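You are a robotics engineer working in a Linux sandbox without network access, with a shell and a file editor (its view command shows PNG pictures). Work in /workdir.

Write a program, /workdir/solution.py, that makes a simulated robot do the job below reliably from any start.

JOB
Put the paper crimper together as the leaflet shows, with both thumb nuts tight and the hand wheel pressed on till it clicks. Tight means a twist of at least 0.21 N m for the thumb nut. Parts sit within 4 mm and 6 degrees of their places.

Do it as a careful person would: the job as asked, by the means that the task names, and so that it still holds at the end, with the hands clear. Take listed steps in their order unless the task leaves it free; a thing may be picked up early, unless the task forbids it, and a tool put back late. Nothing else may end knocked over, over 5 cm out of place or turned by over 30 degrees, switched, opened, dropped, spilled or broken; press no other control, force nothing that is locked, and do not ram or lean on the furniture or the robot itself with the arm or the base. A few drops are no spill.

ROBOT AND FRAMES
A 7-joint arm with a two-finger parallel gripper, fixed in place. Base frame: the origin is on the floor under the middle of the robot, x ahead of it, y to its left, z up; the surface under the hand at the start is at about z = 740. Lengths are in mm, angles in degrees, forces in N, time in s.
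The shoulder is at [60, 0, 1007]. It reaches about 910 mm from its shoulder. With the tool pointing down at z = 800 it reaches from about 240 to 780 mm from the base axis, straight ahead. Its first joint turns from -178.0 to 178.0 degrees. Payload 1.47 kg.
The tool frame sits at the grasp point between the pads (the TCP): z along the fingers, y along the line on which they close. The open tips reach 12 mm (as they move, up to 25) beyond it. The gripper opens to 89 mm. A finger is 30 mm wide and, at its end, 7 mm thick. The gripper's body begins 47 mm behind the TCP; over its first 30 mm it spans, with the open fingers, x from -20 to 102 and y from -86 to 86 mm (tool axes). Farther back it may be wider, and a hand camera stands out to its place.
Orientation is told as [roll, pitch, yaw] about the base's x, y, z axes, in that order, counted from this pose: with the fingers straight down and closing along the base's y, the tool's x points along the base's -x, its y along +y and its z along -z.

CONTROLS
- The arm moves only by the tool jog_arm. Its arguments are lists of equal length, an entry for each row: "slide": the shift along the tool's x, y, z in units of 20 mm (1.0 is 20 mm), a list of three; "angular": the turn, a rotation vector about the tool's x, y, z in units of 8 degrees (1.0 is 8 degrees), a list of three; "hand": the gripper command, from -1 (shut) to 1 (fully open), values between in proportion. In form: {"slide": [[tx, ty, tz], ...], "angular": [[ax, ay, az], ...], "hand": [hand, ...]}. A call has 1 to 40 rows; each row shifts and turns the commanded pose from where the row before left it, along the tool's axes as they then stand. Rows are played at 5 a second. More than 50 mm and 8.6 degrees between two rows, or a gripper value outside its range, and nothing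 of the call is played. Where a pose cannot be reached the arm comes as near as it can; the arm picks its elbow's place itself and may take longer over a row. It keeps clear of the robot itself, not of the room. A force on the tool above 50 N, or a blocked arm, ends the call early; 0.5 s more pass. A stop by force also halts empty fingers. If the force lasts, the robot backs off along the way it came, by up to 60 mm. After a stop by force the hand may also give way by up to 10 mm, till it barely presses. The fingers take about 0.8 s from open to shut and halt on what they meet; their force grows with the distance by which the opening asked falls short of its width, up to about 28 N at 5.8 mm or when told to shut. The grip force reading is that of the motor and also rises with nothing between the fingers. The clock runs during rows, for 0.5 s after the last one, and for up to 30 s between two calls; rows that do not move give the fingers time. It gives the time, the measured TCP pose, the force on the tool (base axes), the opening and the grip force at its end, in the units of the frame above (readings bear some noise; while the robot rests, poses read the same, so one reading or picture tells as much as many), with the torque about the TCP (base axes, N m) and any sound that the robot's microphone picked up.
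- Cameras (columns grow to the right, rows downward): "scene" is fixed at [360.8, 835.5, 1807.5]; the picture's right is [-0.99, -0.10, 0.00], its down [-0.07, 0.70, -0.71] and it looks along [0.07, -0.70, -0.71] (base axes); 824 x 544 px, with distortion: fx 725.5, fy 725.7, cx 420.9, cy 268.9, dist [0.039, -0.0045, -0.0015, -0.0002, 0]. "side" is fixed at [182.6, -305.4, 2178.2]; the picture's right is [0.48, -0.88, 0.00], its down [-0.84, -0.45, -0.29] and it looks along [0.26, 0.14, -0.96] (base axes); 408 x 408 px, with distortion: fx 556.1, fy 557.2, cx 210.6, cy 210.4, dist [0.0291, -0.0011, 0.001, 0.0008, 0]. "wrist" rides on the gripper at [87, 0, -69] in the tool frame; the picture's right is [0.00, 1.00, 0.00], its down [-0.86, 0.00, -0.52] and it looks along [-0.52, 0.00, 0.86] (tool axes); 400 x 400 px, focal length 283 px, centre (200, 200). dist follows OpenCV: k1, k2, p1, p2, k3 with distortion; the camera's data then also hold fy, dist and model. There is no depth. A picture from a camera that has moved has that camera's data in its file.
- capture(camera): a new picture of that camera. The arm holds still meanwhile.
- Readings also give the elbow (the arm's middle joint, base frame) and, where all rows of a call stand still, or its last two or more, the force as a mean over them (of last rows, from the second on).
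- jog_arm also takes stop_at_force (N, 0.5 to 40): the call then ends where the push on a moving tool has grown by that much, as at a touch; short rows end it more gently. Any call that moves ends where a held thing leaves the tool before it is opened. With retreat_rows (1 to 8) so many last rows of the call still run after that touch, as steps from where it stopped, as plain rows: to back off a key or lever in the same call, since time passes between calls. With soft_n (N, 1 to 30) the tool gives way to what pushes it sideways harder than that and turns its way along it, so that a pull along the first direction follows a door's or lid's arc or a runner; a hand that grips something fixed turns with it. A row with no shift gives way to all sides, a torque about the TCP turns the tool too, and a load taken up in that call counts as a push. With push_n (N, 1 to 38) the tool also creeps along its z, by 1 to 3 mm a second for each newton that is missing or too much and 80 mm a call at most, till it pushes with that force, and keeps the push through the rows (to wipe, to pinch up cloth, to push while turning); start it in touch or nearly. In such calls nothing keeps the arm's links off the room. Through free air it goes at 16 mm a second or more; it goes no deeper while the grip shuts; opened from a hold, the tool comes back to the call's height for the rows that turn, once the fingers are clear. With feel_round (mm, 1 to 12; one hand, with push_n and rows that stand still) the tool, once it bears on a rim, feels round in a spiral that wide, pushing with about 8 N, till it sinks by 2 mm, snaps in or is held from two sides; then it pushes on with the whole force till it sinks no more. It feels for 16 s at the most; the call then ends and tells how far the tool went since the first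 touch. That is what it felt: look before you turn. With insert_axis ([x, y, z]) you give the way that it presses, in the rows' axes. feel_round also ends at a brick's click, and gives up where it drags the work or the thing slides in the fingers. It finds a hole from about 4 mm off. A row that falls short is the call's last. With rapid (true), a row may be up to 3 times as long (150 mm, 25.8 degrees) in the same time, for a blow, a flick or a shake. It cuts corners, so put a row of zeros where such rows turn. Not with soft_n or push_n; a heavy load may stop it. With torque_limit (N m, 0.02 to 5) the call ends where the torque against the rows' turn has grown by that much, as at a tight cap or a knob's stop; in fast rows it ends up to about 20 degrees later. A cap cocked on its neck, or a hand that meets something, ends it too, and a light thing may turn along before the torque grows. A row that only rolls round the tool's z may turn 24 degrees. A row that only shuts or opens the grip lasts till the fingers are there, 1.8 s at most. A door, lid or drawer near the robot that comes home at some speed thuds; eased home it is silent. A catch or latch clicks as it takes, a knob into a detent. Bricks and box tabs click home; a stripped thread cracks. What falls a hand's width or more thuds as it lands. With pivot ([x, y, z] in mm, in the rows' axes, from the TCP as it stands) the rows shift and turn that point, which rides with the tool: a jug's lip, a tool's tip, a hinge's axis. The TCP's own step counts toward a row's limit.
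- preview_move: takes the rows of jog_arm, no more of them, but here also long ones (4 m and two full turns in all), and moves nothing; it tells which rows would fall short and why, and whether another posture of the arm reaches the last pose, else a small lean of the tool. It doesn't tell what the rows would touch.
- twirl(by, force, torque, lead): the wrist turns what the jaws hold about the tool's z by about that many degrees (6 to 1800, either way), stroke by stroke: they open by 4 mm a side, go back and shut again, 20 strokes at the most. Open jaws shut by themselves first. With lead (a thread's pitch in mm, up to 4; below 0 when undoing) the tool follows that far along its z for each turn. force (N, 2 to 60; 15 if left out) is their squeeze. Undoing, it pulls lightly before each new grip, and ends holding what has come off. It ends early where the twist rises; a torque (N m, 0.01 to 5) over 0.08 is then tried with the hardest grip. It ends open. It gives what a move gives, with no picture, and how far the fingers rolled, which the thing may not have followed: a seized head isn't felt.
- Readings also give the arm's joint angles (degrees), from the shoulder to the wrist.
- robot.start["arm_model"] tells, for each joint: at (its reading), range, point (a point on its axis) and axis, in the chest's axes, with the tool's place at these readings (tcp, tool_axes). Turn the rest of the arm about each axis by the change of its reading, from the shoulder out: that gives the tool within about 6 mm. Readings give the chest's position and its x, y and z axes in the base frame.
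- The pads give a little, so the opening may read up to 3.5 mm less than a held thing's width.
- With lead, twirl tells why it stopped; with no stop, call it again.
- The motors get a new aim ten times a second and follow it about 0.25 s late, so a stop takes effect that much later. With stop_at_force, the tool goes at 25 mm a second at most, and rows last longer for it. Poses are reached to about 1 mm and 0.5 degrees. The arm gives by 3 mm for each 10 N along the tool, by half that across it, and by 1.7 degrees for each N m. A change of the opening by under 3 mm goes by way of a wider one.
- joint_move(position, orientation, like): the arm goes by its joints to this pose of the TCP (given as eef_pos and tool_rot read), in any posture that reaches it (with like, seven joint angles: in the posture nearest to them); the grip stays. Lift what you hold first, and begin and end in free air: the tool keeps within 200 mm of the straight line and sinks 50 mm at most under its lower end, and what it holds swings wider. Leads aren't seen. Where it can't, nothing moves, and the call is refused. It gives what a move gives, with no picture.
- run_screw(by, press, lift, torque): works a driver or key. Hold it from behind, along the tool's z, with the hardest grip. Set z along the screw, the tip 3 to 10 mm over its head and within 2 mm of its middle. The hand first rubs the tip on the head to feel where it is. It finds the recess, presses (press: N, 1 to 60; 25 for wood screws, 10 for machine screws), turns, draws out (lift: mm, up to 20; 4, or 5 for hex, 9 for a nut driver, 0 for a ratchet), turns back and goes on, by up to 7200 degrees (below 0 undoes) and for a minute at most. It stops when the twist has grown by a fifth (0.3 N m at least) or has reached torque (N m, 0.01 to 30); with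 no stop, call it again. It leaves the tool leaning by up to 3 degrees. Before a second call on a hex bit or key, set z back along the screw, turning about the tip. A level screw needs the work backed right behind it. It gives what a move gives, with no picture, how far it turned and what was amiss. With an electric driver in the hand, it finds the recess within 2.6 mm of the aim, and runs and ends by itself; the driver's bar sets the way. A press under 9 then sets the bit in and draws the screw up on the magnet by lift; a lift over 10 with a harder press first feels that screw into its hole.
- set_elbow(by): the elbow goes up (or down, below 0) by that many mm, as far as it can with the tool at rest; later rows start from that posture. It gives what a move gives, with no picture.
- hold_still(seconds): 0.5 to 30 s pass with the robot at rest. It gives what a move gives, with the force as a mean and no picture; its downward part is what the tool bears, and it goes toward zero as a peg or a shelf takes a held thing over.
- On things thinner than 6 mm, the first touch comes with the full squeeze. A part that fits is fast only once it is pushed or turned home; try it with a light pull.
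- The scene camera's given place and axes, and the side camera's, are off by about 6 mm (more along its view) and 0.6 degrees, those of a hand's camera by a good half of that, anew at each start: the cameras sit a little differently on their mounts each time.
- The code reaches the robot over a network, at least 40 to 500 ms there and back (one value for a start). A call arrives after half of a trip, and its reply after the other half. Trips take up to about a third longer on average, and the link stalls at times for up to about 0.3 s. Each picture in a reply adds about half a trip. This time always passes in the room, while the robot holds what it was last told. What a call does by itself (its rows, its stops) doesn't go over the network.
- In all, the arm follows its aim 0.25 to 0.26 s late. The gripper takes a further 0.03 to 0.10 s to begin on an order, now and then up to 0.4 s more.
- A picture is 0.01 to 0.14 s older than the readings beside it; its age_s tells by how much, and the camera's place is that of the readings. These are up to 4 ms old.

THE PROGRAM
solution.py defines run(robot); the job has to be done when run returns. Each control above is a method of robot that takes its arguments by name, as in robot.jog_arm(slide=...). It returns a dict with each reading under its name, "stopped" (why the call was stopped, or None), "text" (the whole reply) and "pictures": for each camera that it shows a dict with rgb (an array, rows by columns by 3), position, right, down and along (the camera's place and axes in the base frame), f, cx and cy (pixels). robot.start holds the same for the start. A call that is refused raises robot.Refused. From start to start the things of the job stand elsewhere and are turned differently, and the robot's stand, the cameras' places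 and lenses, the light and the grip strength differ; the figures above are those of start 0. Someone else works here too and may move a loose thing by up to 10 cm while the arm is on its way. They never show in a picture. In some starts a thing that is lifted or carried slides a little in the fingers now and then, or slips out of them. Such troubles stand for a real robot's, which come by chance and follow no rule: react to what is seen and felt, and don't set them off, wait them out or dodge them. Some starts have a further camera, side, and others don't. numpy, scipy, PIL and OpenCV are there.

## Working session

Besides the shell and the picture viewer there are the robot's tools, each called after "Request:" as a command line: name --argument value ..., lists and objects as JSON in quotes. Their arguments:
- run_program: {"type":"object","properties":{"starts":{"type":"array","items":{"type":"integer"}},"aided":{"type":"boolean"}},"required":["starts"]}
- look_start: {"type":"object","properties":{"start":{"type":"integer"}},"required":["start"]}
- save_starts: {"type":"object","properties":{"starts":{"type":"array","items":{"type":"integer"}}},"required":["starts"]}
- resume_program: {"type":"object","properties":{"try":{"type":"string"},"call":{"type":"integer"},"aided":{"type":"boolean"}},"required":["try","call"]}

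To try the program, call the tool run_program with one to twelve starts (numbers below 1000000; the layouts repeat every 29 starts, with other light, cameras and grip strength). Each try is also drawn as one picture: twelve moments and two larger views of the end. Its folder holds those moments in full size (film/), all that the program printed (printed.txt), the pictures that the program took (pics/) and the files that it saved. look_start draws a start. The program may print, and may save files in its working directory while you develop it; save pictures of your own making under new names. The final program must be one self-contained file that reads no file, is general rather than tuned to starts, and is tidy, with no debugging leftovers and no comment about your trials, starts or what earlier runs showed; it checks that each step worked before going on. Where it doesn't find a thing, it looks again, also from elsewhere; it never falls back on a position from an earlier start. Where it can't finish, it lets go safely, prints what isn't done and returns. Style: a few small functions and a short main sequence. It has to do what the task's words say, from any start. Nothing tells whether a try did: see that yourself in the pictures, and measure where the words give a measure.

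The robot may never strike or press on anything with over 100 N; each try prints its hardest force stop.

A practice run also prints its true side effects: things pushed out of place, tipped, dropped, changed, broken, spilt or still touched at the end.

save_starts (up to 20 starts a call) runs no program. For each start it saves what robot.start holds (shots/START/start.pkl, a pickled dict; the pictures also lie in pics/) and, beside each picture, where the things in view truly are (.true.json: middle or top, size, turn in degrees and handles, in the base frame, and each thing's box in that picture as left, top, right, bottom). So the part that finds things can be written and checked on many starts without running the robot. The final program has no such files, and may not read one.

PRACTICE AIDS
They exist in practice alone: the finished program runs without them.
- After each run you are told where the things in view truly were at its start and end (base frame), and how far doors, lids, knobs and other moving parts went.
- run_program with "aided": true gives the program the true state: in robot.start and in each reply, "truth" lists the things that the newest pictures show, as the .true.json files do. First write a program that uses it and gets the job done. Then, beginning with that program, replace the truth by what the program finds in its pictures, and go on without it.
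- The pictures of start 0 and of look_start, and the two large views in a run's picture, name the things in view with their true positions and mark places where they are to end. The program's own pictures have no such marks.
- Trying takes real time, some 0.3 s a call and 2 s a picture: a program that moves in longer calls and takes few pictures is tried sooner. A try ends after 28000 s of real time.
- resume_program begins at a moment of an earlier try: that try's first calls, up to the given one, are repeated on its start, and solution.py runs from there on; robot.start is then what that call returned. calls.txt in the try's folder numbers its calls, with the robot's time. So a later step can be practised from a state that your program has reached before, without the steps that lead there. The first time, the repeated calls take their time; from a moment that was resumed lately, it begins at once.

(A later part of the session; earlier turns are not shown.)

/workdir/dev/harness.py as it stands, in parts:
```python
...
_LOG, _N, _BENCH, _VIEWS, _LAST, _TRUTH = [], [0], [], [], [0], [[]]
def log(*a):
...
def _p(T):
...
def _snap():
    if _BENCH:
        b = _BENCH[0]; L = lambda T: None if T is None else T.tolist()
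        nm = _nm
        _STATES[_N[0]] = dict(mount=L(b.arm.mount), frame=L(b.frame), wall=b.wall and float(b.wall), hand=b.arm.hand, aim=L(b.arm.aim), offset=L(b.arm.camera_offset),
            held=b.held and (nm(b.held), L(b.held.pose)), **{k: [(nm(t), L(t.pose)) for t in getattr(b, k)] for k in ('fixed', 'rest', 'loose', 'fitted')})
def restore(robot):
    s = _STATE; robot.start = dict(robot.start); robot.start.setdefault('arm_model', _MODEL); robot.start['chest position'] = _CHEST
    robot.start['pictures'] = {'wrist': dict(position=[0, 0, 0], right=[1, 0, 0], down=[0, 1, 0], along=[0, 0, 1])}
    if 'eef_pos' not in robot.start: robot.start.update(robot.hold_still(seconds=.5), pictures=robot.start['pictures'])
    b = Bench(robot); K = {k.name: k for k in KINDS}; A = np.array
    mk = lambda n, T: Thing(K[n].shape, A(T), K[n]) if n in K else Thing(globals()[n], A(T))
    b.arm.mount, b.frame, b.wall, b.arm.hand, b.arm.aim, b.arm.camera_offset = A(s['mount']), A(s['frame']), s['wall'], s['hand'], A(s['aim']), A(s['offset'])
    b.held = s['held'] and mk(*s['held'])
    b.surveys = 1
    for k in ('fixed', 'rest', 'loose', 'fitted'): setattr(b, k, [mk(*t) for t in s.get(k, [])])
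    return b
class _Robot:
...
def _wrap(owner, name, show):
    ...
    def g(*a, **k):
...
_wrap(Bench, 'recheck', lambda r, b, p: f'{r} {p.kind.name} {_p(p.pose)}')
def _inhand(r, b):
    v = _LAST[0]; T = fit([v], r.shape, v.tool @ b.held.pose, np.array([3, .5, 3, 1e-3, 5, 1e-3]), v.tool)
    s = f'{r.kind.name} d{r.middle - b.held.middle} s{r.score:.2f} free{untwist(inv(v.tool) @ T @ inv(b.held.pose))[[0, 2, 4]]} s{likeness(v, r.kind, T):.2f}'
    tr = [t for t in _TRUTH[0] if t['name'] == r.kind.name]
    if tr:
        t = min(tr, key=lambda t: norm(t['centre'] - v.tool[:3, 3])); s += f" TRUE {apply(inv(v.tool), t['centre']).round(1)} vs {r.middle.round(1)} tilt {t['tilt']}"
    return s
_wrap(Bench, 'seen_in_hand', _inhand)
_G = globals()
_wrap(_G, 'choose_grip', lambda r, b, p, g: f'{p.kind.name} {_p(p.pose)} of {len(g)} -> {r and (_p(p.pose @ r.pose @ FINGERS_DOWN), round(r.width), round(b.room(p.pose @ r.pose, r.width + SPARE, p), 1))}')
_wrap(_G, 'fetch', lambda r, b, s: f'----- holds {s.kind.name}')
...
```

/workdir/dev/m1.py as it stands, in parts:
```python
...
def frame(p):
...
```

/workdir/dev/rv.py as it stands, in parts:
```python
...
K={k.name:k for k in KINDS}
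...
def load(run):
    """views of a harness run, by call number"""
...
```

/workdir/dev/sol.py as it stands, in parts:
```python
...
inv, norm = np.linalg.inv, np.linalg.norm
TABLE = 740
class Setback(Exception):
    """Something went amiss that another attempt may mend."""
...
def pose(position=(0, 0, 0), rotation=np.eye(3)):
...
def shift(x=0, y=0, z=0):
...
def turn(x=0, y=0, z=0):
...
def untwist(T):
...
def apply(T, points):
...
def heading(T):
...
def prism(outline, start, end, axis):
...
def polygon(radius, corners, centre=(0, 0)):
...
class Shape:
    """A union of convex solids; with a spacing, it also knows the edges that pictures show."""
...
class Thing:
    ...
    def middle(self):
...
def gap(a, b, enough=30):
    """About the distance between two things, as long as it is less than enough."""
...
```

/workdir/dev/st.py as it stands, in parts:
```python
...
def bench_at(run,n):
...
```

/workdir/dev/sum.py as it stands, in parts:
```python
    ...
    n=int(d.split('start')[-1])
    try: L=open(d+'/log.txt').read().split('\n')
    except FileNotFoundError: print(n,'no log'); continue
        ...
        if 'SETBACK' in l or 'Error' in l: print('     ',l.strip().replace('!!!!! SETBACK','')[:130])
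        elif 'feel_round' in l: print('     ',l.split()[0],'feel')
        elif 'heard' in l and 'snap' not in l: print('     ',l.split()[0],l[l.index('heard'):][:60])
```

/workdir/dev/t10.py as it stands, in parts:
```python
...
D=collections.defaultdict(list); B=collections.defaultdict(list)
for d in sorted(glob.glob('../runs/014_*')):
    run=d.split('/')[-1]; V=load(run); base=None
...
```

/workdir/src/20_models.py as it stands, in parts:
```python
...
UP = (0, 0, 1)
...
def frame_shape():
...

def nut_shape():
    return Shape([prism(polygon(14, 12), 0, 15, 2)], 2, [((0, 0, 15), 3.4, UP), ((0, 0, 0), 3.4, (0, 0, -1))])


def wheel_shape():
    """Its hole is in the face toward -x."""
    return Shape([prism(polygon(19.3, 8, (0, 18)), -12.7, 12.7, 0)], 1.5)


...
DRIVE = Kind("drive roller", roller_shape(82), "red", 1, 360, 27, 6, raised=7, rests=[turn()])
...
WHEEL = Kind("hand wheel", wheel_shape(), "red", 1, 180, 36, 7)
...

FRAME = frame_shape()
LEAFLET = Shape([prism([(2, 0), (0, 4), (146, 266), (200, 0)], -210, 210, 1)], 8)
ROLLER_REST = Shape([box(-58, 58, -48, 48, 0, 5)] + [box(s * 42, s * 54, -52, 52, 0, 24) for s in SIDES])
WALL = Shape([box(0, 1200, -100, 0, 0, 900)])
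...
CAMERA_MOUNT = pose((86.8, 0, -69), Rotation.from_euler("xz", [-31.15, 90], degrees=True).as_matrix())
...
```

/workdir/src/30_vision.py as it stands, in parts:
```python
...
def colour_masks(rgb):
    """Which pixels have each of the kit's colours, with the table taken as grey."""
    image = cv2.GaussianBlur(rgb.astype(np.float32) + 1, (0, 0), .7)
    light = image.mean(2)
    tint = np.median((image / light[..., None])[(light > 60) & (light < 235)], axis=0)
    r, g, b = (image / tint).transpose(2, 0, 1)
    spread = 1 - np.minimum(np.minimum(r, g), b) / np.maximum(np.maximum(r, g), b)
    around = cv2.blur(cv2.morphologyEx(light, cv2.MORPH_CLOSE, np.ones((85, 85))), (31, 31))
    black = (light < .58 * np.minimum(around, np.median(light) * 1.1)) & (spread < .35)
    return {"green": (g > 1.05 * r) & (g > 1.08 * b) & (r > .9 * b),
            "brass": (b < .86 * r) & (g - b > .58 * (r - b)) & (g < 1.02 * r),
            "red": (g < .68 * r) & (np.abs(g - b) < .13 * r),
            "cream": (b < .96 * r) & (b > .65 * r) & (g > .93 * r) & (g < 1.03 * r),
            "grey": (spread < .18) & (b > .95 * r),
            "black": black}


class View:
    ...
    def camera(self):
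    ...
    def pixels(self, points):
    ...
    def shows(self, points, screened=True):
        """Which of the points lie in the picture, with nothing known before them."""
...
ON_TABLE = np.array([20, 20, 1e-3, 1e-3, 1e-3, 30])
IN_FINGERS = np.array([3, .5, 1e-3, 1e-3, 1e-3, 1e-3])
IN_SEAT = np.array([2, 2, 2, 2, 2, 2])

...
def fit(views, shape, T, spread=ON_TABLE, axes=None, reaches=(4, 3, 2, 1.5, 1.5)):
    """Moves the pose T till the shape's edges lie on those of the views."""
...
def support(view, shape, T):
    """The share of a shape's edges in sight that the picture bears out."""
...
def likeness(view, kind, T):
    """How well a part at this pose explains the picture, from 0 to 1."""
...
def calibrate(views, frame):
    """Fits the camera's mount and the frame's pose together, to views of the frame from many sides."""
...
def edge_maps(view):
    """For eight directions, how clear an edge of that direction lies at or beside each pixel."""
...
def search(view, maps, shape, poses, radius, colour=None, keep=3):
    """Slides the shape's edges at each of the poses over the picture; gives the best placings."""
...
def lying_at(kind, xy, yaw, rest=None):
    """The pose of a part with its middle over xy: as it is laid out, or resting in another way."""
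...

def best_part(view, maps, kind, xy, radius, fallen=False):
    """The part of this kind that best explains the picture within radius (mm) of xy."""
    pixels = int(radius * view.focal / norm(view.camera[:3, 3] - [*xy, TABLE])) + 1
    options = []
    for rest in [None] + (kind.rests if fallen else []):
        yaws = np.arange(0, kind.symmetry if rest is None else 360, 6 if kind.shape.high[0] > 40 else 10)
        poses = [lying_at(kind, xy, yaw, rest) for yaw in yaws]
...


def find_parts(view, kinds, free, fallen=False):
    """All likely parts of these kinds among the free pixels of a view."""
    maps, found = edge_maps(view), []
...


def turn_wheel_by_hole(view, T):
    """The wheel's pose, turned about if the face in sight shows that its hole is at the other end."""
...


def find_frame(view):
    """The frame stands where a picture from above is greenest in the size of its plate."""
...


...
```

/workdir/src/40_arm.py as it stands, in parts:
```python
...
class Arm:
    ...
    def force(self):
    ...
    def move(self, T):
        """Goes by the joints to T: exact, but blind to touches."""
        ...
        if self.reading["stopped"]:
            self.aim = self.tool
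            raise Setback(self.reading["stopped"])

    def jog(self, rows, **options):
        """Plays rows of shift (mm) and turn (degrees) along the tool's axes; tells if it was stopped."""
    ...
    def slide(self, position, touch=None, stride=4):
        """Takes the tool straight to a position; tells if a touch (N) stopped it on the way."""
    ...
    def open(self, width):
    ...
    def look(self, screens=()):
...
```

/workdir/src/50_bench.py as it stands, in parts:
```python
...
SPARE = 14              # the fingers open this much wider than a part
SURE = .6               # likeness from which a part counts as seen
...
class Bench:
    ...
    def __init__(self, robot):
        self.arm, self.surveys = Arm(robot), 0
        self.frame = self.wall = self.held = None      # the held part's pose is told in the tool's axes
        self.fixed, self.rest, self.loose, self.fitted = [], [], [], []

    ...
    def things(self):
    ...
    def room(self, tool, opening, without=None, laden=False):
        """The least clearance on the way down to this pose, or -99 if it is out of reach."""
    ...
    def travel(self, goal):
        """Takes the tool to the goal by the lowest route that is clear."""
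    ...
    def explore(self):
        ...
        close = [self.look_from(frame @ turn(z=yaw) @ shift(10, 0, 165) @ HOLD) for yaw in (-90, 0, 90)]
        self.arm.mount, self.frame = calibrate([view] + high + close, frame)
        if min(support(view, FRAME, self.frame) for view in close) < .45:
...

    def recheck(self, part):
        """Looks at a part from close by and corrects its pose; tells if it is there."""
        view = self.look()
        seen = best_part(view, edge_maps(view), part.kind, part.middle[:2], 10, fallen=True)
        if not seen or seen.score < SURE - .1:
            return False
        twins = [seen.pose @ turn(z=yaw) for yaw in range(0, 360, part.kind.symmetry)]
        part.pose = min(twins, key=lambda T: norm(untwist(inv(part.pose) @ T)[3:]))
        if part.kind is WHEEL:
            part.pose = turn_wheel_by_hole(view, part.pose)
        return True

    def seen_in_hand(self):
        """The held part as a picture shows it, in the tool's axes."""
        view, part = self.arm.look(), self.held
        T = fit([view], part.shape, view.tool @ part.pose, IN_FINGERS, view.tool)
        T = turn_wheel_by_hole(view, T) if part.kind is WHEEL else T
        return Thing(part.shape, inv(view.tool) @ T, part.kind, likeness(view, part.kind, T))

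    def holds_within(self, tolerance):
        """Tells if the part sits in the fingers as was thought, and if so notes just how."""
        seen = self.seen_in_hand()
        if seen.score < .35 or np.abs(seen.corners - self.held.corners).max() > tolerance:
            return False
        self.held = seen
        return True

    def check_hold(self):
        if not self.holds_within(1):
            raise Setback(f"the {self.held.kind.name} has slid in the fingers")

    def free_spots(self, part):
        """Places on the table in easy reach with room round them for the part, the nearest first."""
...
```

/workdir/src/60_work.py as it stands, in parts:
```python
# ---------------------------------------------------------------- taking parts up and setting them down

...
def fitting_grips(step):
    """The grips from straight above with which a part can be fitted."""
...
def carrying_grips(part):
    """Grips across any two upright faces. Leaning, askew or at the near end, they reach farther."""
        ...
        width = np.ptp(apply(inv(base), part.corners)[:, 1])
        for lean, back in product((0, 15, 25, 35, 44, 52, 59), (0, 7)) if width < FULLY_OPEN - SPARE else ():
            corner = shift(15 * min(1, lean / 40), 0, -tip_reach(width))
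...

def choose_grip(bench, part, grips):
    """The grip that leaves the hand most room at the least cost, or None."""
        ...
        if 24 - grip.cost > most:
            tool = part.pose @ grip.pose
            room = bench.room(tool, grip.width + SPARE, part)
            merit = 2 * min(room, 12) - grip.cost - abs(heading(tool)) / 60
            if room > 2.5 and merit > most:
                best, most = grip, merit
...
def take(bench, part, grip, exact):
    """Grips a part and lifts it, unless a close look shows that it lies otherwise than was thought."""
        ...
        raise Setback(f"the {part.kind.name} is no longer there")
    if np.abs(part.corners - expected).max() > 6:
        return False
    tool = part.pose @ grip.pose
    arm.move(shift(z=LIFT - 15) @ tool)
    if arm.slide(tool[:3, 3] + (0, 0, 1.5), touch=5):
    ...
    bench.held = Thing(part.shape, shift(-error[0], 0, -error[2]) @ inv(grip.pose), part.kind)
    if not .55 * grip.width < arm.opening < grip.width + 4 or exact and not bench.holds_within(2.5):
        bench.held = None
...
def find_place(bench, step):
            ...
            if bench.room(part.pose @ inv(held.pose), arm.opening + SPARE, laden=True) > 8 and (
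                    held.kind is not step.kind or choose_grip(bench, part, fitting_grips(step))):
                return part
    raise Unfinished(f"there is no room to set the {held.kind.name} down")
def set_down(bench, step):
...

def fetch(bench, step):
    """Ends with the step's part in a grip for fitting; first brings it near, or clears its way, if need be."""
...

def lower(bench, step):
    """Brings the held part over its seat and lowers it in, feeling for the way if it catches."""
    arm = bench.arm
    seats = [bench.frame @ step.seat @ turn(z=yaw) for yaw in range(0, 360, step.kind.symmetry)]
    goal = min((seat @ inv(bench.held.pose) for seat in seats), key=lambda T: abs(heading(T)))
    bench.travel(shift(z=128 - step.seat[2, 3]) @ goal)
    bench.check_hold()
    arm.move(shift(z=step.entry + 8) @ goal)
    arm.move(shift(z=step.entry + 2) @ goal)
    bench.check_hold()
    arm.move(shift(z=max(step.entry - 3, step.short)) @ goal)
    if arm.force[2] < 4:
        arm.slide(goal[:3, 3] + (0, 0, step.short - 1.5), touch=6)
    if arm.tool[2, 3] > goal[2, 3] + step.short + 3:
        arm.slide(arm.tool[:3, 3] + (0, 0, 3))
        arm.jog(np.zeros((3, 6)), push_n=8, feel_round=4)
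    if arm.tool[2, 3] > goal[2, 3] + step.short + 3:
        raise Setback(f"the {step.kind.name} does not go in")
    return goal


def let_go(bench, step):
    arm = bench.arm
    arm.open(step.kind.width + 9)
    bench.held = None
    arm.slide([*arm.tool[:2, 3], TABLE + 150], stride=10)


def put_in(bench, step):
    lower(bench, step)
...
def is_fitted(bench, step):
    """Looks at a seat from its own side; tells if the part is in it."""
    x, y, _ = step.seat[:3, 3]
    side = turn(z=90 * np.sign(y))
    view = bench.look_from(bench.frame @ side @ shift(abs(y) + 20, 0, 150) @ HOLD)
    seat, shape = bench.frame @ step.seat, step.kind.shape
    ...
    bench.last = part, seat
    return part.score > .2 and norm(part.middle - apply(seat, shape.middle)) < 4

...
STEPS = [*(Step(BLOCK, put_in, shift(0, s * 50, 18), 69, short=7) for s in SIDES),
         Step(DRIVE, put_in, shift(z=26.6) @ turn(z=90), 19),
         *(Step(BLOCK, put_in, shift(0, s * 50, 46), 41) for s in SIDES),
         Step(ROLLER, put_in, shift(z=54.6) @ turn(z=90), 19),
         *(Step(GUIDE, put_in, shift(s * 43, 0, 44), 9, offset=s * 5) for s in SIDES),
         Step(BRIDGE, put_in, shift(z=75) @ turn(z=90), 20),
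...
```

```bash
cd /workdir && python - <<'E'
def sub(f,a,b):
    s=open(f).read(); assert s.count(a)==1,(f,a,s.count(a)); open(f,'w').write(s.replace(a,b))
def between(f,a,b,new):
    s=open(f).read(); i=s.index(a); j=s.index(b,i); open(f,'w').write(s[:i]+new+s[j:])
f='src/20_models.py'
between(f,'def nut_shape','def wheel_shape','''def nut_shape():
    disc, boss = prism(polygon(13.8, 12), 5, 15.2, 2), prism(polygon(7.5, 12), 0, 5, 2)
    return Shape([disc, boss], 2, [((0, 0, 15.2), 3.4, UP), ((0, 0, 0), 3.4, (0, 0, -1))])


''')
sub(f,'polygon(19.3, 8, (0, 18)), -12.7, 12.7, 0)','polygon(19.1, 8, (0, 18)), -12.4, 12.4, 0)')
sub(f,'FRAME = frame_shape()\n','FRAME = frame_shape()\nSHAFT_END = Shape([prism(polygon(4, 16, (0, 14)), -82, -65, 0)], 1)\n')
f='src/30_vision.py'
sub(f,'''    return {"green"''','''    glare = (rgb > 240).any(2) & (rgb > 200).all(2)
    return {"green"''')
sub(f,'''            "brass": (b < .86 * r) & (g - b > .58 * (r - b)) & (g < 1.02 * r),''','''            "brass": (b < .86 * r) & (g - b > .58 * (r - b)) & (g < 1.02 * r),''')
sub(f,'''(g > .93 * r) & (g < 1.03 * r),
            "grey": (spread < .18) & (b > .95 * r),''','''(g > .93 * r) & (g < 1.03 * r) | glare,
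            "grey": (spread < .18) & (b > .95 * r) | glare,''')
sub(f,'''IN_FINGERS = np.array([3, .5, 1e-3, 1e-3, 1e-3, 1e-3])
''','''JUST_GRIPPED = np.array([3, .5, 1e-3, 1e-3, 1e-3, 1e-3])
IN_FINGERS = np.array([.7, .5, 1.5, 1e-3, 1.5, 1e-3])
''')
between(f,'def best_part','def find_parts','''def best_part(view, maps, kind, xy, radius, fallen=False, guesses=()):
    """The part of this kind that best explains the picture within radius (mm) of xy."""
    scale = view.focal / norm(view.camera[:3, 3] - [*xy, TABLE])
    step = min(10, np.degrees(4.5 / (scale * kind.shape.high[0])))
    options = list(guesses)
    for rest in [None] + (kind.rests if fallen else []):
        yaws = np.arange(0, kind.symmetry if rest is None else 360, step)
        poses = [lying_at(kind, xy, yaw, rest) for yaw in yaws]
        options += search(view, maps, kind.shape, poses, int(radius * scale) + 1, kind.colour)
    options = [fit([view], kind.shape, T, reaches=(4, 3, 2, 1.5, 1.5)) for T in options]
    parts = [Thing(kind.shape, T, kind, likeness(view, kind, T)) for T in options]
    return max(parts, key=lambda part: part.score, default=None)


''')
between(f,'def turn_wheel_by_hole','def find_frame','''def shows_hole(view, T):
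    """Whether the wheel's face toward -x has the hole, judged by the face in sight; None if neither is."""
    eye = apply(inv(T), view.camera[:3, 3]) - WHEEL.shape.middle
    face = np.copysign(WHEEL.shape.high[0], eye[0])
    disc = np.vstack([polygon(r, 16) for r in range(1, 9)])
    points = apply(T, np.insert(disc, 0, face, axis=1) + WHEEL.shape.middle)
    if abs(eye[0]) < .4 * norm(eye) or not view.shows(points).all():
        return None
    u, v = view.pixels(points).round().astype(int).T
    colour, shading = view.image[v, u, :2], np.c_[np.ones(len(disc)), disc, disc ** 2, disc.prod(1)]
    detail = colour - shading @ np.linalg.lstsq(shading, colour, rcond=None)[0]
    return bool((norm(detail.std(0)) > .085 * norm(colour.mean(0))) == (face < 0))


def right_way_round(view, kind, T):
    """Turns a pose about if the wheel's hole or the drive roller's long end shows at the other end."""
    turned = T @ turn(z=180)
    if kind is DRIVE:
        return turned if support(view, SHAFT_END, turned) > support(view, SHAFT_END, T) + .1 else T
    return turned if kind is WHEEL and shows_hole(view, T) is False else T


''')
f='src/40_arm.py'
sub(f,'''            self.aim = self.tool
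        return bool(self.reading["stopped"])''','''            self.aim = self.tool
        if "left the tool" in str(self.reading["stopped"]):
            raise Setback("the part has slipped out")
        return bool(self.reading["stopped"])''')
f='src/50_bench.py'
sub(f,'''        self.arm.mount, self.frame = calibrate(''','''        opposite = [T for view in close[::2] for T in search(view, edge_maps(view), FRAME, [frame], 28, "green")]
        frame[:3, 3] = np.mean(opposite or [frame], axis=0)[:3, 3]
        self.arm.mount, self.frame = calibrate(''')
between(f,'    def recheck','    def free_spots','''    def recheck(self, part):
        """Looks at a part from close by and corrects its pose; tells if it is there."""
        view = self.look()
        seen = best_part(view, edge_maps(view), part.kind, part.middle[:2], 20, True, [part.pose])
        if not seen or seen.score < SURE - .1:
            return False
        twins = [seen.pose @ turn(z=yaw) for yaw in range(0, 360, min(part.kind.symmetry, 180))]
        part.pose = right_way_round(view, part.kind, min(twins, key=lambda T: norm(untwist(inv(part.pose) @ T)[3:])))
        return True

    def seen_in_hand(self, view, T, spread=IN_FINGERS):
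        part = self.held
        T = fit([view], part.shape, view.tool @ T, spread, view.tool, (3, 2, 1.5, 1.5))
        return Thing(part.shape, inv(view.tool) @ T, part.kind, likeness(view, part.kind, T))

    def note_hold(self):
        """Looks at the part just gripped and notes how it sits; tells if that is as it was meant."""
        view, meant = self.arm.look(), self.held
        self.held = self.seen_in_hand(view, meant.pose, JUST_GRIPPED)
        self.gripped = self.held.pose, self.seen_in_hand(view, self.held.pose)
        return self.gripped[1].score > .35 and np.abs(self.held.corners - meant.corners).max() < 3

    def check_hold(self):
        """Allows for a part that has slid a little down the pads; anything worse is a setback."""
        view, (gripped, before) = self.arm.look(), self.gripped
        now = max((self.seen_in_hand(view, shift(z=z) @ before.pose) for z in range(0, 13, 2)), key=lambda p: p.score)
        sunk = (now.middle - before.middle)[2]
        if now.score < .65 * before.score or np.abs(now.corners - before.corners - (0, 0, sunk)).max() > 2.5 or sunk > 5:
            raise Setback(f"the {now.kind.name} has slid in the fingers")
        self.held.pose = shift(z=sunk * (sunk > 1)) @ gripped

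''')
sub(f,"self.frame = self.wall = self.held = None      # the held part's pose is told in the tool's axes","self.frame = self.wall = None\n        self.held = self.gripped = None      # in the tool's axes: the part now, and as it was and looked at first")
f='src/60_work.py'
sub(f,'(0, 15, 25, 35, 44, 52, 59)','(0, 10, 17, 25, 35, 44, 52, 59)')
sub(f,'def choose_grip(bench, part, grips):','def choose_grip(bench, part, grips, least):')
sub(f,'if room > 2.5 and merit','if room > least and merit')
sub(f,'choose_grip(bench, part, fitting_grips(step))):\n                return part','choose_grip(bench, part, fitting_grips(step), 8)):\n                return part')
sub(f,'''    if np.abs(part.corners - expected).max() > 6:
        return False
    tool = part.pose @ grip.pose
''','''    tool = part.pose @ grip.pose
    if np.abs(part.corners - expected).max() > 6 or bench.room(tool, grip.width + SPARE, part) < 0:
        return False
''')
sub(f,'exact and not bench.holds_within(2.5)','exact and not bench.note_hold()')
between(f,'def fetch','# ------','''def next_grip(bench, step):
    """A part and a grip to fit it with, or else one to bring it near or to move a neighbour away with."""
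    parts = sorted((part for part in bench.loose if part.kind is step.kind), key=lambda part: norm(part.middle))
    beside = [other for other in bench.loose if other not in parts and any(gap(other, part) < 20 for part in parts)]
    for least in (3, 0):
        for part, exact in [*product(parts, [True]), *product(parts + beside, [False])]:
            if grip := choose_grip(bench, part, fitting_grips(step) if exact else carrying_grips(part), least):
                return part, grip, exact
    raise Setback(f"the hand cannot get at the {step.kind.name}" if parts else f"no {step.kind.name} is to be seen")


def fetch(bench, step):
    """Ends with the step's part in a grip for fitting."""
    for _ in range(8):
        part, grip, exact = next_grip(bench, step)
        if take(bench, part, grip, exact):
            if exact:
                return
            set_down(bench, step)
    raise Setback(f"the {step.kind.name} could not be gripped")


''')
between(f,'def lower','def let_go','''def lower(bench, step):
    """Brings the held part over its seat and lowers it in, feeling for the way if it catches."""
    arm = bench.arm
    seats = [bench.frame @ step.seat @ turn(z=yaw) for yaw in range(0, 360, step.kind.symmetry)]
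    seat = min(seats, key=lambda seat: abs(heading(seat @ inv(bench.held.pose))))

    def tool_at(height):
        return shift(z=height) @ seat @ inv(bench.held.pose)

    def is_in():
        return arm.tool[2, 3] < tool_at(step.short + 4.2)[2, 3]

    bench.travel(tool_at(128 - step.seat[2, 3]))
    bench.check_hold()
    arm.move(tool_at(step.entry + 8))
    arm.move(tool_at(step.entry + 2))
    bench.check_hold()
    arm.move(tool_at(step.entry - 3))
    if arm.force[2] < 4:
        arm.slide(tool_at(step.short - 1.5)[:3, 3], touch=6)
    if not is_in():
        arm.slide(arm.tool[:3, 3] + (0, 0, 3))
        arm.jog(np.zeros((3, 6)), push_n=8, feel_round=4)
    if not is_in():
        raise Setback(f"the {step.kind.name} does not go in")
    return tool_at(0)


''')
sub(f,'''    x, y, _ = step.seat[:3, 3]
    side = turn(z=90 * np.sign(y))
''','''    y = round(apply(step.seat, step.kind.shape.middle)[1])
    side = turn(z=90 * np.sign(y))
''')
sub(f,'''    return part.score > .2 and norm(part.middle - apply(seat, shape.middle)) < 4''','''    return part.score > .45 and norm(part.middle - apply(seat, shape.middle)) < 4''')
f='dev/harness.py'
between(f,'def _inhand','_G = globals()','''def _truth(b):
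    tr = [t for t in _TRUTH[0] if t['name'] == b.held.kind.name]; v = _LAST[0]
    if not tr: return ''
    t = min(tr, key=lambda t: norm(t['centre'] - v.tool[:3, 3])); return f" TRUE {apply(inv(v.tool), t['centre']).round(1)} tilt {t['tilt']}"
_wrap(Bench, 'note_hold', lambda r, b: f'{r} {b.held.kind.name} {b.held.middle} s{b.gripped[1].score:.2f}' + _truth(b))
_wrap(Bench, 'check_hold', lambda r, b: f'{b.held.middle}' + (' SUNK' if b.held.pose[2, 3] > b.gripped[0][2, 3] else '') + _truth(b))
''')
sub(f,"lambda r, b, p, g: f'{p.kind.name} {_p(p.pose)} of","lambda r, b, p, g, l: None if l == 8 else f'{p.kind.name} {_p(p.pose)} of")
sub(f,"held=b.held and (nm(b.held), L(b.held.pose)),","held=b.held and (nm(b.held), L(b.held.pose)), gripped=b.gripped and (L(b.gripped[0]), nm(b.gripped[1]), L(b.gripped[1].pose), float(b.gripped[1].score)),")
sub(f,"    b.surveys = 1\n","    b.surveys = 1\n    if g := s.get('gripped'): b.gripped = A(g[0]), mk(g[1], g[2]); b.gripped[1].score = g[3]\n")
sub('dev/sum.py',"        elif 'feel_round' in l:","        elif 'SUNK' in l: print('     ',l.strip()[:100])\n        elif 'feel_round' in l:")
E
python dev/build.py harness; cd dev; cat > t9.py <<'E'
from st import *
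import collections,time
# all close looks before a grip, against the truth
S=collections.defaultdict(list)
for d in sorted(glob.glob('../runs/014_*')):
    run=d.split('/')[-1]; V=load(run); L=open(d+'/log.txt').read(); cnt=collections.Counter()
    for n,v in V.items():
        if f'@{n} recheck' not in L: continue
        name=L.split(f'@{n} recheck ')[1].split(' [')[0].split(' ',1)[1]; kind=K[name]; cnt[name]+=1
        if cnt[name]>(3 if kind in (DRIVE,WHEEL) else 2): continue
        v.screens+=v.fixed; b=bench_at(run,n); b.look=lambda:v
        p=min((t for t in things(v)[len(v.o['fitted']):] if t.kind is kind),key=lambda t:norm(t.middle-v.tool[:3,3]))
        t0=time.time(); ok=b.recheck(p); S['t'].append(time.time()-t0)
        tr=min((t for t in v.o['truth'] if t['name']==kind.name),key=lambda t:norm(t['centre']-p.middle),default=None)
        e=norm(tr['centre']-p.middle) if tr else -1
        S[name].append(likeness(v,kind,p.pose))
        if kind is DRIVE: S['stub'].append(support(v,SHAFT_END,p.pose)); S['nostub'].append(support(v,SHAFT_END,p.pose@turn(z=180)))
        if not ok or e>2: print(run,n,name,ok,round(e,1),p.middle)
    load.cache_clear()
for k,v in S.items(): print(k,np.sort(v)[[0,1,2,len(v)//2,-2,-1]])
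V=list(load('014_start118').values()); F=find_frame(V[0])
op=[T for view in V[-3::2] for T in search(view, edge_maps(view), FRAME, [F], 28, "green")]; F[:3,3]=np.mean(op,0)[:3,3]; print([T[:2,3] for T in op])
m,F=calibrate(V,F); print(untwist(inv(CAMERA_MOUNT)@m),F[:3,3],heading(F),[round(support(v,FRAME,F),2) for v in V])
b=bench_at('014_start121',343); p,g,e=next_grip(b,STEPS[-2]); print(p.kind.name,g.cost,e,b.room(p.pose@g.pose,g.width+SPARE,p))
E
time python t9.py
```

```text
014_start120 61 drive roller True 2.0 [524.59 114.99 760.78]
014_start120 68 drive roller True 2.2 [524.76 115.21 760.78]
014_start124 295 thumb nut True 2.0 [614.4  -27.12 747.6 ]
t [0.24 0.24 0.24 0.34 1.11 1.13]
bearing block [0.7  0.76 0.77 0.81 0.84 0.84]
drive roller [0.72 0.73 0.73 0.76 0.8  0.82]
stub [0.43 0.46 0.46 0.55 0.72 0.73]
nostub [0.02 0.02 0.04 0.06 0.09 0.11]
top roller [0.65 0.66 0.66 0.67 0.68 0.71]
paper guide [0.73 0.74 0.75 0.86 0.91 0.91]
bridge plate [0.88 0.89 0.91 0.93 0.95 0.95]
thumb nut [0.78 0.81 0.82 0.89 0.92 0.93]
hand wheel [0.57 0.63 0.64 0.76 0.8  0.82]
[array([624.39, -61.06]), array([610.62, -60.75])]
[ 4.73  1.83 -3.27 -0.05  0.42 -0.14] [617.88 -59.75 740.  ] -0.05974719037656413 [0.61, 0.66, 0.61, 0.64, 0.78, 0.27, 0.35, 0.35]
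thumb nut 2.0 False 4.833696806779422
real	1m42.799s
user	2m12.099s
sys	0m1.916s
```

```bash
cd /workdir; wc -l src/*.py dev/*.py; cat src/10_geometry.py src/20_models.py
```

```text
   183 src/10_geometry.py
   113 src/20_models.py
   304 src/30_vision.py
   113 src/40_arm.py
   184 src/50_bench.py
   278 src/60_work.py
    31 dev/base0.py
     5 dev/build.py
    37 dev/cam.py
    20 dev/e1.py
    38 dev/e2.py
    15 dev/e3.py
    13 dev/e4.py
    91 dev/geom.py
     5 dev/h1.py
    83 dev/harness.py
    26 dev/m1.py
    33 dev/m2.py
    26 dev/m3.py
    12 dev/m4.py
    50 dev/measure.py
    28 dev/plan.py
     6 dev/resume.py
    33 dev/rv.py
  1175 dev/sol.py
    13 dev/st.py
    13 dev/sum.py
    16 dev/survey0.py
    14 dev/t1.py
    23 dev/t10.py
    29 dev/t11.py
    26 dev/t2.py
    31 dev/t3.py
    31 dev/t4.py
    12 dev/t5.py
    30 dev/t6.py
    12 dev/t7.py
     6 dev/t8.py
    24 dev/t9.py
  3182 total
"""Puts the paper crimper together, step by step as its leaflet shows.

Things are found by fitting their outlines to pictures of the hand camera.
A pose is a 4 x 4 matrix in the base frame; lengths are in mm, angles in degrees.
"""
from contextlib import suppress
from dataclasses import dataclass, field
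from functools import cache, cached_property
from itertools import combinations, pairwise, product

import cv2
import numpy as np
from scipy.spatial import ConvexHull
from scipy.spatial.transform import Rotation

inv, norm = np.linalg.inv, np.linalg.norm

TABLE = 740


class Setback(Exception):
    """Something went amiss that another attempt may mend."""


class Unfinished(Exception):
    """The job cannot be carried on."""


# ---------------------------------------------------------------- poses

def pose(position=(0, 0, 0), rotation=np.eye(3)):
    T = np.eye(4)
    T[:3, :3], T[:3, 3] = rotation, position
    return T


def shift(x=0, y=0, z=0):
    return pose((x, y, z))


def turn(x=0, y=0, z=0):
    return pose(rotation=Rotation.from_rotvec([x, y, z], degrees=True).as_matrix())


def twist(v):
    return shift(*v[:3]) @ turn(*v[3:])


def untwist(T):
    return np.r_[T[:3, 3], Rotation.from_matrix(T[:3, :3]).as_rotvec(degrees=True)]


def apply(T, points):
    return np.asarray(points, float) @ T[:3, :3].T + T[:3, 3]


def heading(T):
    return np.degrees(np.arctan2(T[1, 0], T[0, 0]))


# ---------------------------------------------------------------- shapes

def box(x0, x1, y0, y1, z0, z1):
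    return np.array(list(product((x0, x1), (y0, y1), (z0, z1))), float)


def prism(outline, start, end, axis):
    return np.array([np.insert(np.array(p, float), axis, t) for t in (start, end) for p in outline])


def polygon(radius, corners, centre=(0, 0)):
    a = (np.arange(corners) + .5) * 2 * np.pi / corners
    return centre + radius * np.c_[np.cos(a), np.sin(a)]


def edge_samples(solid, spacing):
    """Rows of point, tangent and the two face normals along the edges of a convex solid."""
    hull = ConvexHull(solid)
    for face, side in product(range(len(hull.simplices)), range(3)):
        other = hull.neighbors[face, side]
        a, b = hull.equations[face, :3], hull.equations[other, :3]
        if other > face and a @ b < .9999:
            p, q = solid[np.delete(hull.simplices[face], side)]
            count = max(1, round(norm(q - p) / spacing))
            for t in (np.arange(count) + .5) / count:
                yield p + t * (q - p), (q - p) / norm(q - p), a, b


def ring_samples(centre, radius, normal):
    """The same rows round the mouth of a hole in a face."""
    normal = np.array(normal, float)
    for c, s in polygon(1, 16):
        out = c * np.roll(normal, 1) + s * np.roll(normal, 2)
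        yield centre + radius * out, np.cross(normal, out), normal, normal


class Shape:
    """A union of convex solids; with a spacing, it also knows the edges that pictures show."""

    def __init__(self, solids, spacing=None, holes=()):
        self.solids = solids
        self.corners = np.vstack(solids)
        self.low, self.high = self.corners.min(0), self.corners.max(0)
        self.middle = (self.low + self.high) / 2
        self.faces = [np.unique(ConvexHull(s).equations.round(5), axis=0) for s in solids]
        if spacing:
            self.add_edges(spacing, holes)
            grid = np.array(list(product(*np.linspace(self.low, self.high, 9)[1:-1].T)))
            self.core = grid[self.distance(grid) < 0]

    def add_edges(self, spacing, holes):
        edges = np.array([row for s in self.solids for row in edge_samples(s, spacing)])
        point, tangent, a, b = edges.transpose(1, 0, 2)
        solid = sum((self.distance(point + .1 * (c * a + s * np.cross(tangent, a))) < 0) * 1
                    for c, s in polygon(1, 16))
        sharp = (a * b).sum(1) < .8
        real = np.where(sharp, (solid != 8) & (solid < 15), solid < 10)
        rings = np.array([row for hole in holes for row in ring_samples(*hole)]).reshape(-1, 4, 3)
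        self.edges = np.vstack([edges[real], rings])
        self.sharp = np.r_[sharp[real], np.ones(len(rings), bool)]

    @cached_property
    def skeleton(self):
        """The corners, and points along the edges."""
        spacing = max(5, norm(self.high - self.low) / 60)
        return np.vstack([self.corners, *(row[0] for s in self.solids for row in edge_samples(s, spacing))])

    def distance(self, points):
        """A lower bound of each point's distance from the shape, below 0 inside."""
        return np.min([(points @ f[:, :3].T + f[:, 3]).max(1) for f in self.faces], axis=0)

    def hides(self, points, eye, margin=-.05):
        """Which of the points the shape, grown by the margin, hides from the eye."""
        hidden = np.zeros(len(points), bool)
        for f in self.faces:
            rate = (eye - points) @ f[:, :3].T + 1e-9
            cross = (margin - points @ f[:, :3].T - f[:, 3]) / rate
            hidden |= np.where(rate > 0, cross, 1).min(1) > np.where(rate < 0, cross, 0).max(1) + 3e-4
        return hidden

    def seen_from(self, eye):
        """Points and tangents of the edges that the eye sees, and which of them are outline."""
        point, tangent, a, b = self.edges.transpose(1, 0, 2)
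        front_a, front_b = (((eye - point) * n).sum(1) > 0 for n in (a, b))
        seen = np.flatnonzero(np.where(self.sharp, front_a | front_b, front_a ^ front_b))
        seen = seen[~self.hides(point[seen], eye)]
        return point[seen], tangent[seen], (front_a ^ front_b)[seen]


@dataclass(eq=False)
class Thing:
    shape: Shape
    pose: np.ndarray
    kind: object = None
    score: float = 0

    @property
    def middle(self):
        return apply(self.pose, self.shape.middle)

    @property
    def corners(self):
        return apply(self.pose, self.shape.corners)

    @property
    def height(self):
        """Of its lowest point over the table."""
        return self.corners[:, 2].min() - TABLE

    def distance(self, points):
        return self.shape.distance(apply(inv(self.pose), points))


def gap(a, b, enough=30):
    """About the distance between two things, as long as it is less than enough."""
    least = enough
    for one, other in ((a, b), (b, a)):
        points = apply(inv(one.pose) @ other.pose, other.shape.skeleton)
        points = points[np.all(np.abs(points - one.shape.middle) < one.shape.high - one.shape.middle + enough, axis=1)]
        least = one.shape.distance(points).min(initial=least) if len(points) else least
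    return least


# ---------------------------------------------------------------- the kit
# A part's origin is under its middle, and the fingers close along its y.
# The frame's origin is on the table; the paper runs along its x, the rollers lie along its y.

SIDES = (1, -1)
UP = (0, 0, 1)
STUDS = [(-21, 50), (21, -50)]


def frame_shape():
    solids, screws = [box(-69.7, 69.7, -74.6, 74.6, 0, 10.2)], []
    for s, t in product(SIDES, SIDES):
        post = [(t * 10.2, 10.2), (t * 29.8, 10.2), (t * 29.8, 86.9), (t * 12, 86.9), (t * 10.2, 84.5)]
        solids += [prism(post, s * 44.3, s * 55.8, 1), prism(polygon(2.8, 12, (s * 43, t * 13)), 44, 52.6, 2)]
        screws.append(((t * 59, s * 65, 12.2), 3.7, UP))
    for s, stud in zip(SIDES, STUDS):
        solids += [box(-10.2, 10.2, s * 44.3, s * 55.8, 10.2, 18), box(s * 35.3, s * 50.7, -20.6, 20.6, 10.2, 44),
                   prism(polygon(3, 12, stud), 86.9, 107, 2)]
    return Shape(solids, 3, screws)


def block_shape():
    solids = [box(-4.4, 4.4, -9.1, 9.1, 0, 18.5)]
    for s in SIDES:
        solids.append(prism([(s * 4.4, 0), (s * 9.4, 0), (s * 9.4, 28), (s * 6.5, 28), (s * 4.4, 24.7)], -9.1, 9.1, 1))
        solids += [box(s * 9.4, s * 13.95, t * 6.8, t * 9.1, 0, 28) for t in SIDES]
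    return Shape(solids, 1.3)


def roller_shape(long_end):
    body, shaft = polygon(13.9, 24, (0, 14)), polygon(4, 16, (0, 14))
    return Shape([prism(body, -39, 39, 0), prism(shaft, -long_end, 61.5, 0)], 2)


def guide_shape():
    lips = [box(-22, 22, s * 24.3, s * 27.8, 0, 16) for s in SIDES]
    return Shape([box(-22, 22, -24.3, 24.3, 0, 8.1)] + lips, 2, [((0, s * 13, 8.1), 3.4, UP) for s in SIDES])


def bridge_shape():
    tabs = [box(s * 45, s * 55, -8.8, 8.8, 0, 12) for s in SIDES]
    return Shape([box(-60, 60, -29.1, 29.1, 12, 20)] + tabs, 2.5, [((y, -x, 20), 3.35, UP) for x, y in STUDS])


def nut_shape():
    disc, boss = prism(polygon(13.8, 12), 5, 15.2, 2), prism(polygon(7.5, 12), 0, 5, 2)
    return Shape([disc, boss], 2, [((0, 0, 15.2), 3.4, UP), ((0, 0, 0), 3.4, (0, 0, -1))])


def wheel_shape():
    """Its hole is in the face toward -x."""
    return Shape([prism(polygon(19.1, 8, (0, 18)), -12.4, 12.4, 0)], 1.5)


@dataclass(eq=False)
class Kind:
    name: str
    shape: Shape
    colour: str
    count: int
    symmetry: int           # it looks the same when turned by this much about its z
    width: float            # between the pads
    tip: float              # height of the finger tips over its underside, when held
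    raised: float = 0       # height of its underside over the table, as it is laid out
    rests: list = field(default_factory=list)   # other ways in which it can lie


BLOCK = Kind("bearing block", block_shape(), "brass", 4, 180, 18, 14)
DRIVE = Kind("drive roller", roller_shape(82), "red", 1, 360, 27, 6, raised=7, rests=[turn()])
ROLLER = Kind("top roller", roller_shape(61.5), "cream", 1, 180, 27, 6, raised=7, rests=[turn()])
GUIDE = Kind("paper guide", guide_shape(), "grey", 2, 180, 56, 2.5)
BRIDGE = Kind("bridge plate", bridge_shape(), "green", 1, 180, 58, 8)
NUT = Kind("thumb nut", nut_shape(), "black", 2, 30, 27, 2.5)
WHEEL = Kind("hand wheel", wheel_shape(), "red", 1, 180, 36, 7)
KINDS = [DRIVE, ROLLER, BRIDGE, WHEEL, BLOCK, NUT, GUIDE]

FRAME = frame_shape()
SHAFT_END = Shape([prism(polygon(4, 16, (0, 14)), -82, -65, 0)], 1)
LEAFLET = Shape([prism([(2, 0), (0, 4), (146, 266), (200, 0)], -210, 210, 1)], 8)
ROLLER_REST = Shape([box(-58, 58, -48, 48, 0, 5)] + [box(s * 42, s * 54, -52, 52, 0, 24) for s in SIDES])
WALL = Shape([box(0, 1200, -100, 0, 0, 900)])


# ---------------------------------------------------------------- the hand

FULLY_OPEN = 88.9
FINGERS_DOWN = turn(y=180)
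CAMERA_MOUNT = pose((86.8, 0, -69), Rotation.from_euler("xz", [-31.15, 90], degrees=True).as_matrix())


def tip_reach(opening):
    """How far the finger tips stand beyond the TCP; they swing on links 55 mm long."""
    return np.sqrt(55 ** 2 - (opening / 2 - 9) ** 2) - 30


@cache
def finger_shape(opening):
    y, z = opening / 2, tip_reach(opening)
    return Shape([part for s in SIDES for part in (box(-15, 15, s * y, s * (y + 7), z - 37, z),
                                                   box(-8, 8, s * (y + 7), s * (y + 12), z - 40, z - 14),
                                                   box(-17, 17, s * (y + 3), s * (y + 20), z - 56, z - 37),
                                                   box(-17, 17, s * (y + 3), s * (y + 40), z - 72, z - 50))])


@cache
def hand_shape(opening):
    y = max(opening / 2 + 42, 60)
    body = [box(-20, 20, -y, y, -77, -47), box(-38, 38, -55, 55, -150, -77), box(-68, -38, -30, 30, -135, -77),
            prism(polygon(46, 12), -290, -150, 2)]
    camera = [box(68, 104, -18, 18, -88, -47), box(38, 80, -9, 9, -135, -80)]
    return Shape(finger_shape(opening).solids + body + camera)
```

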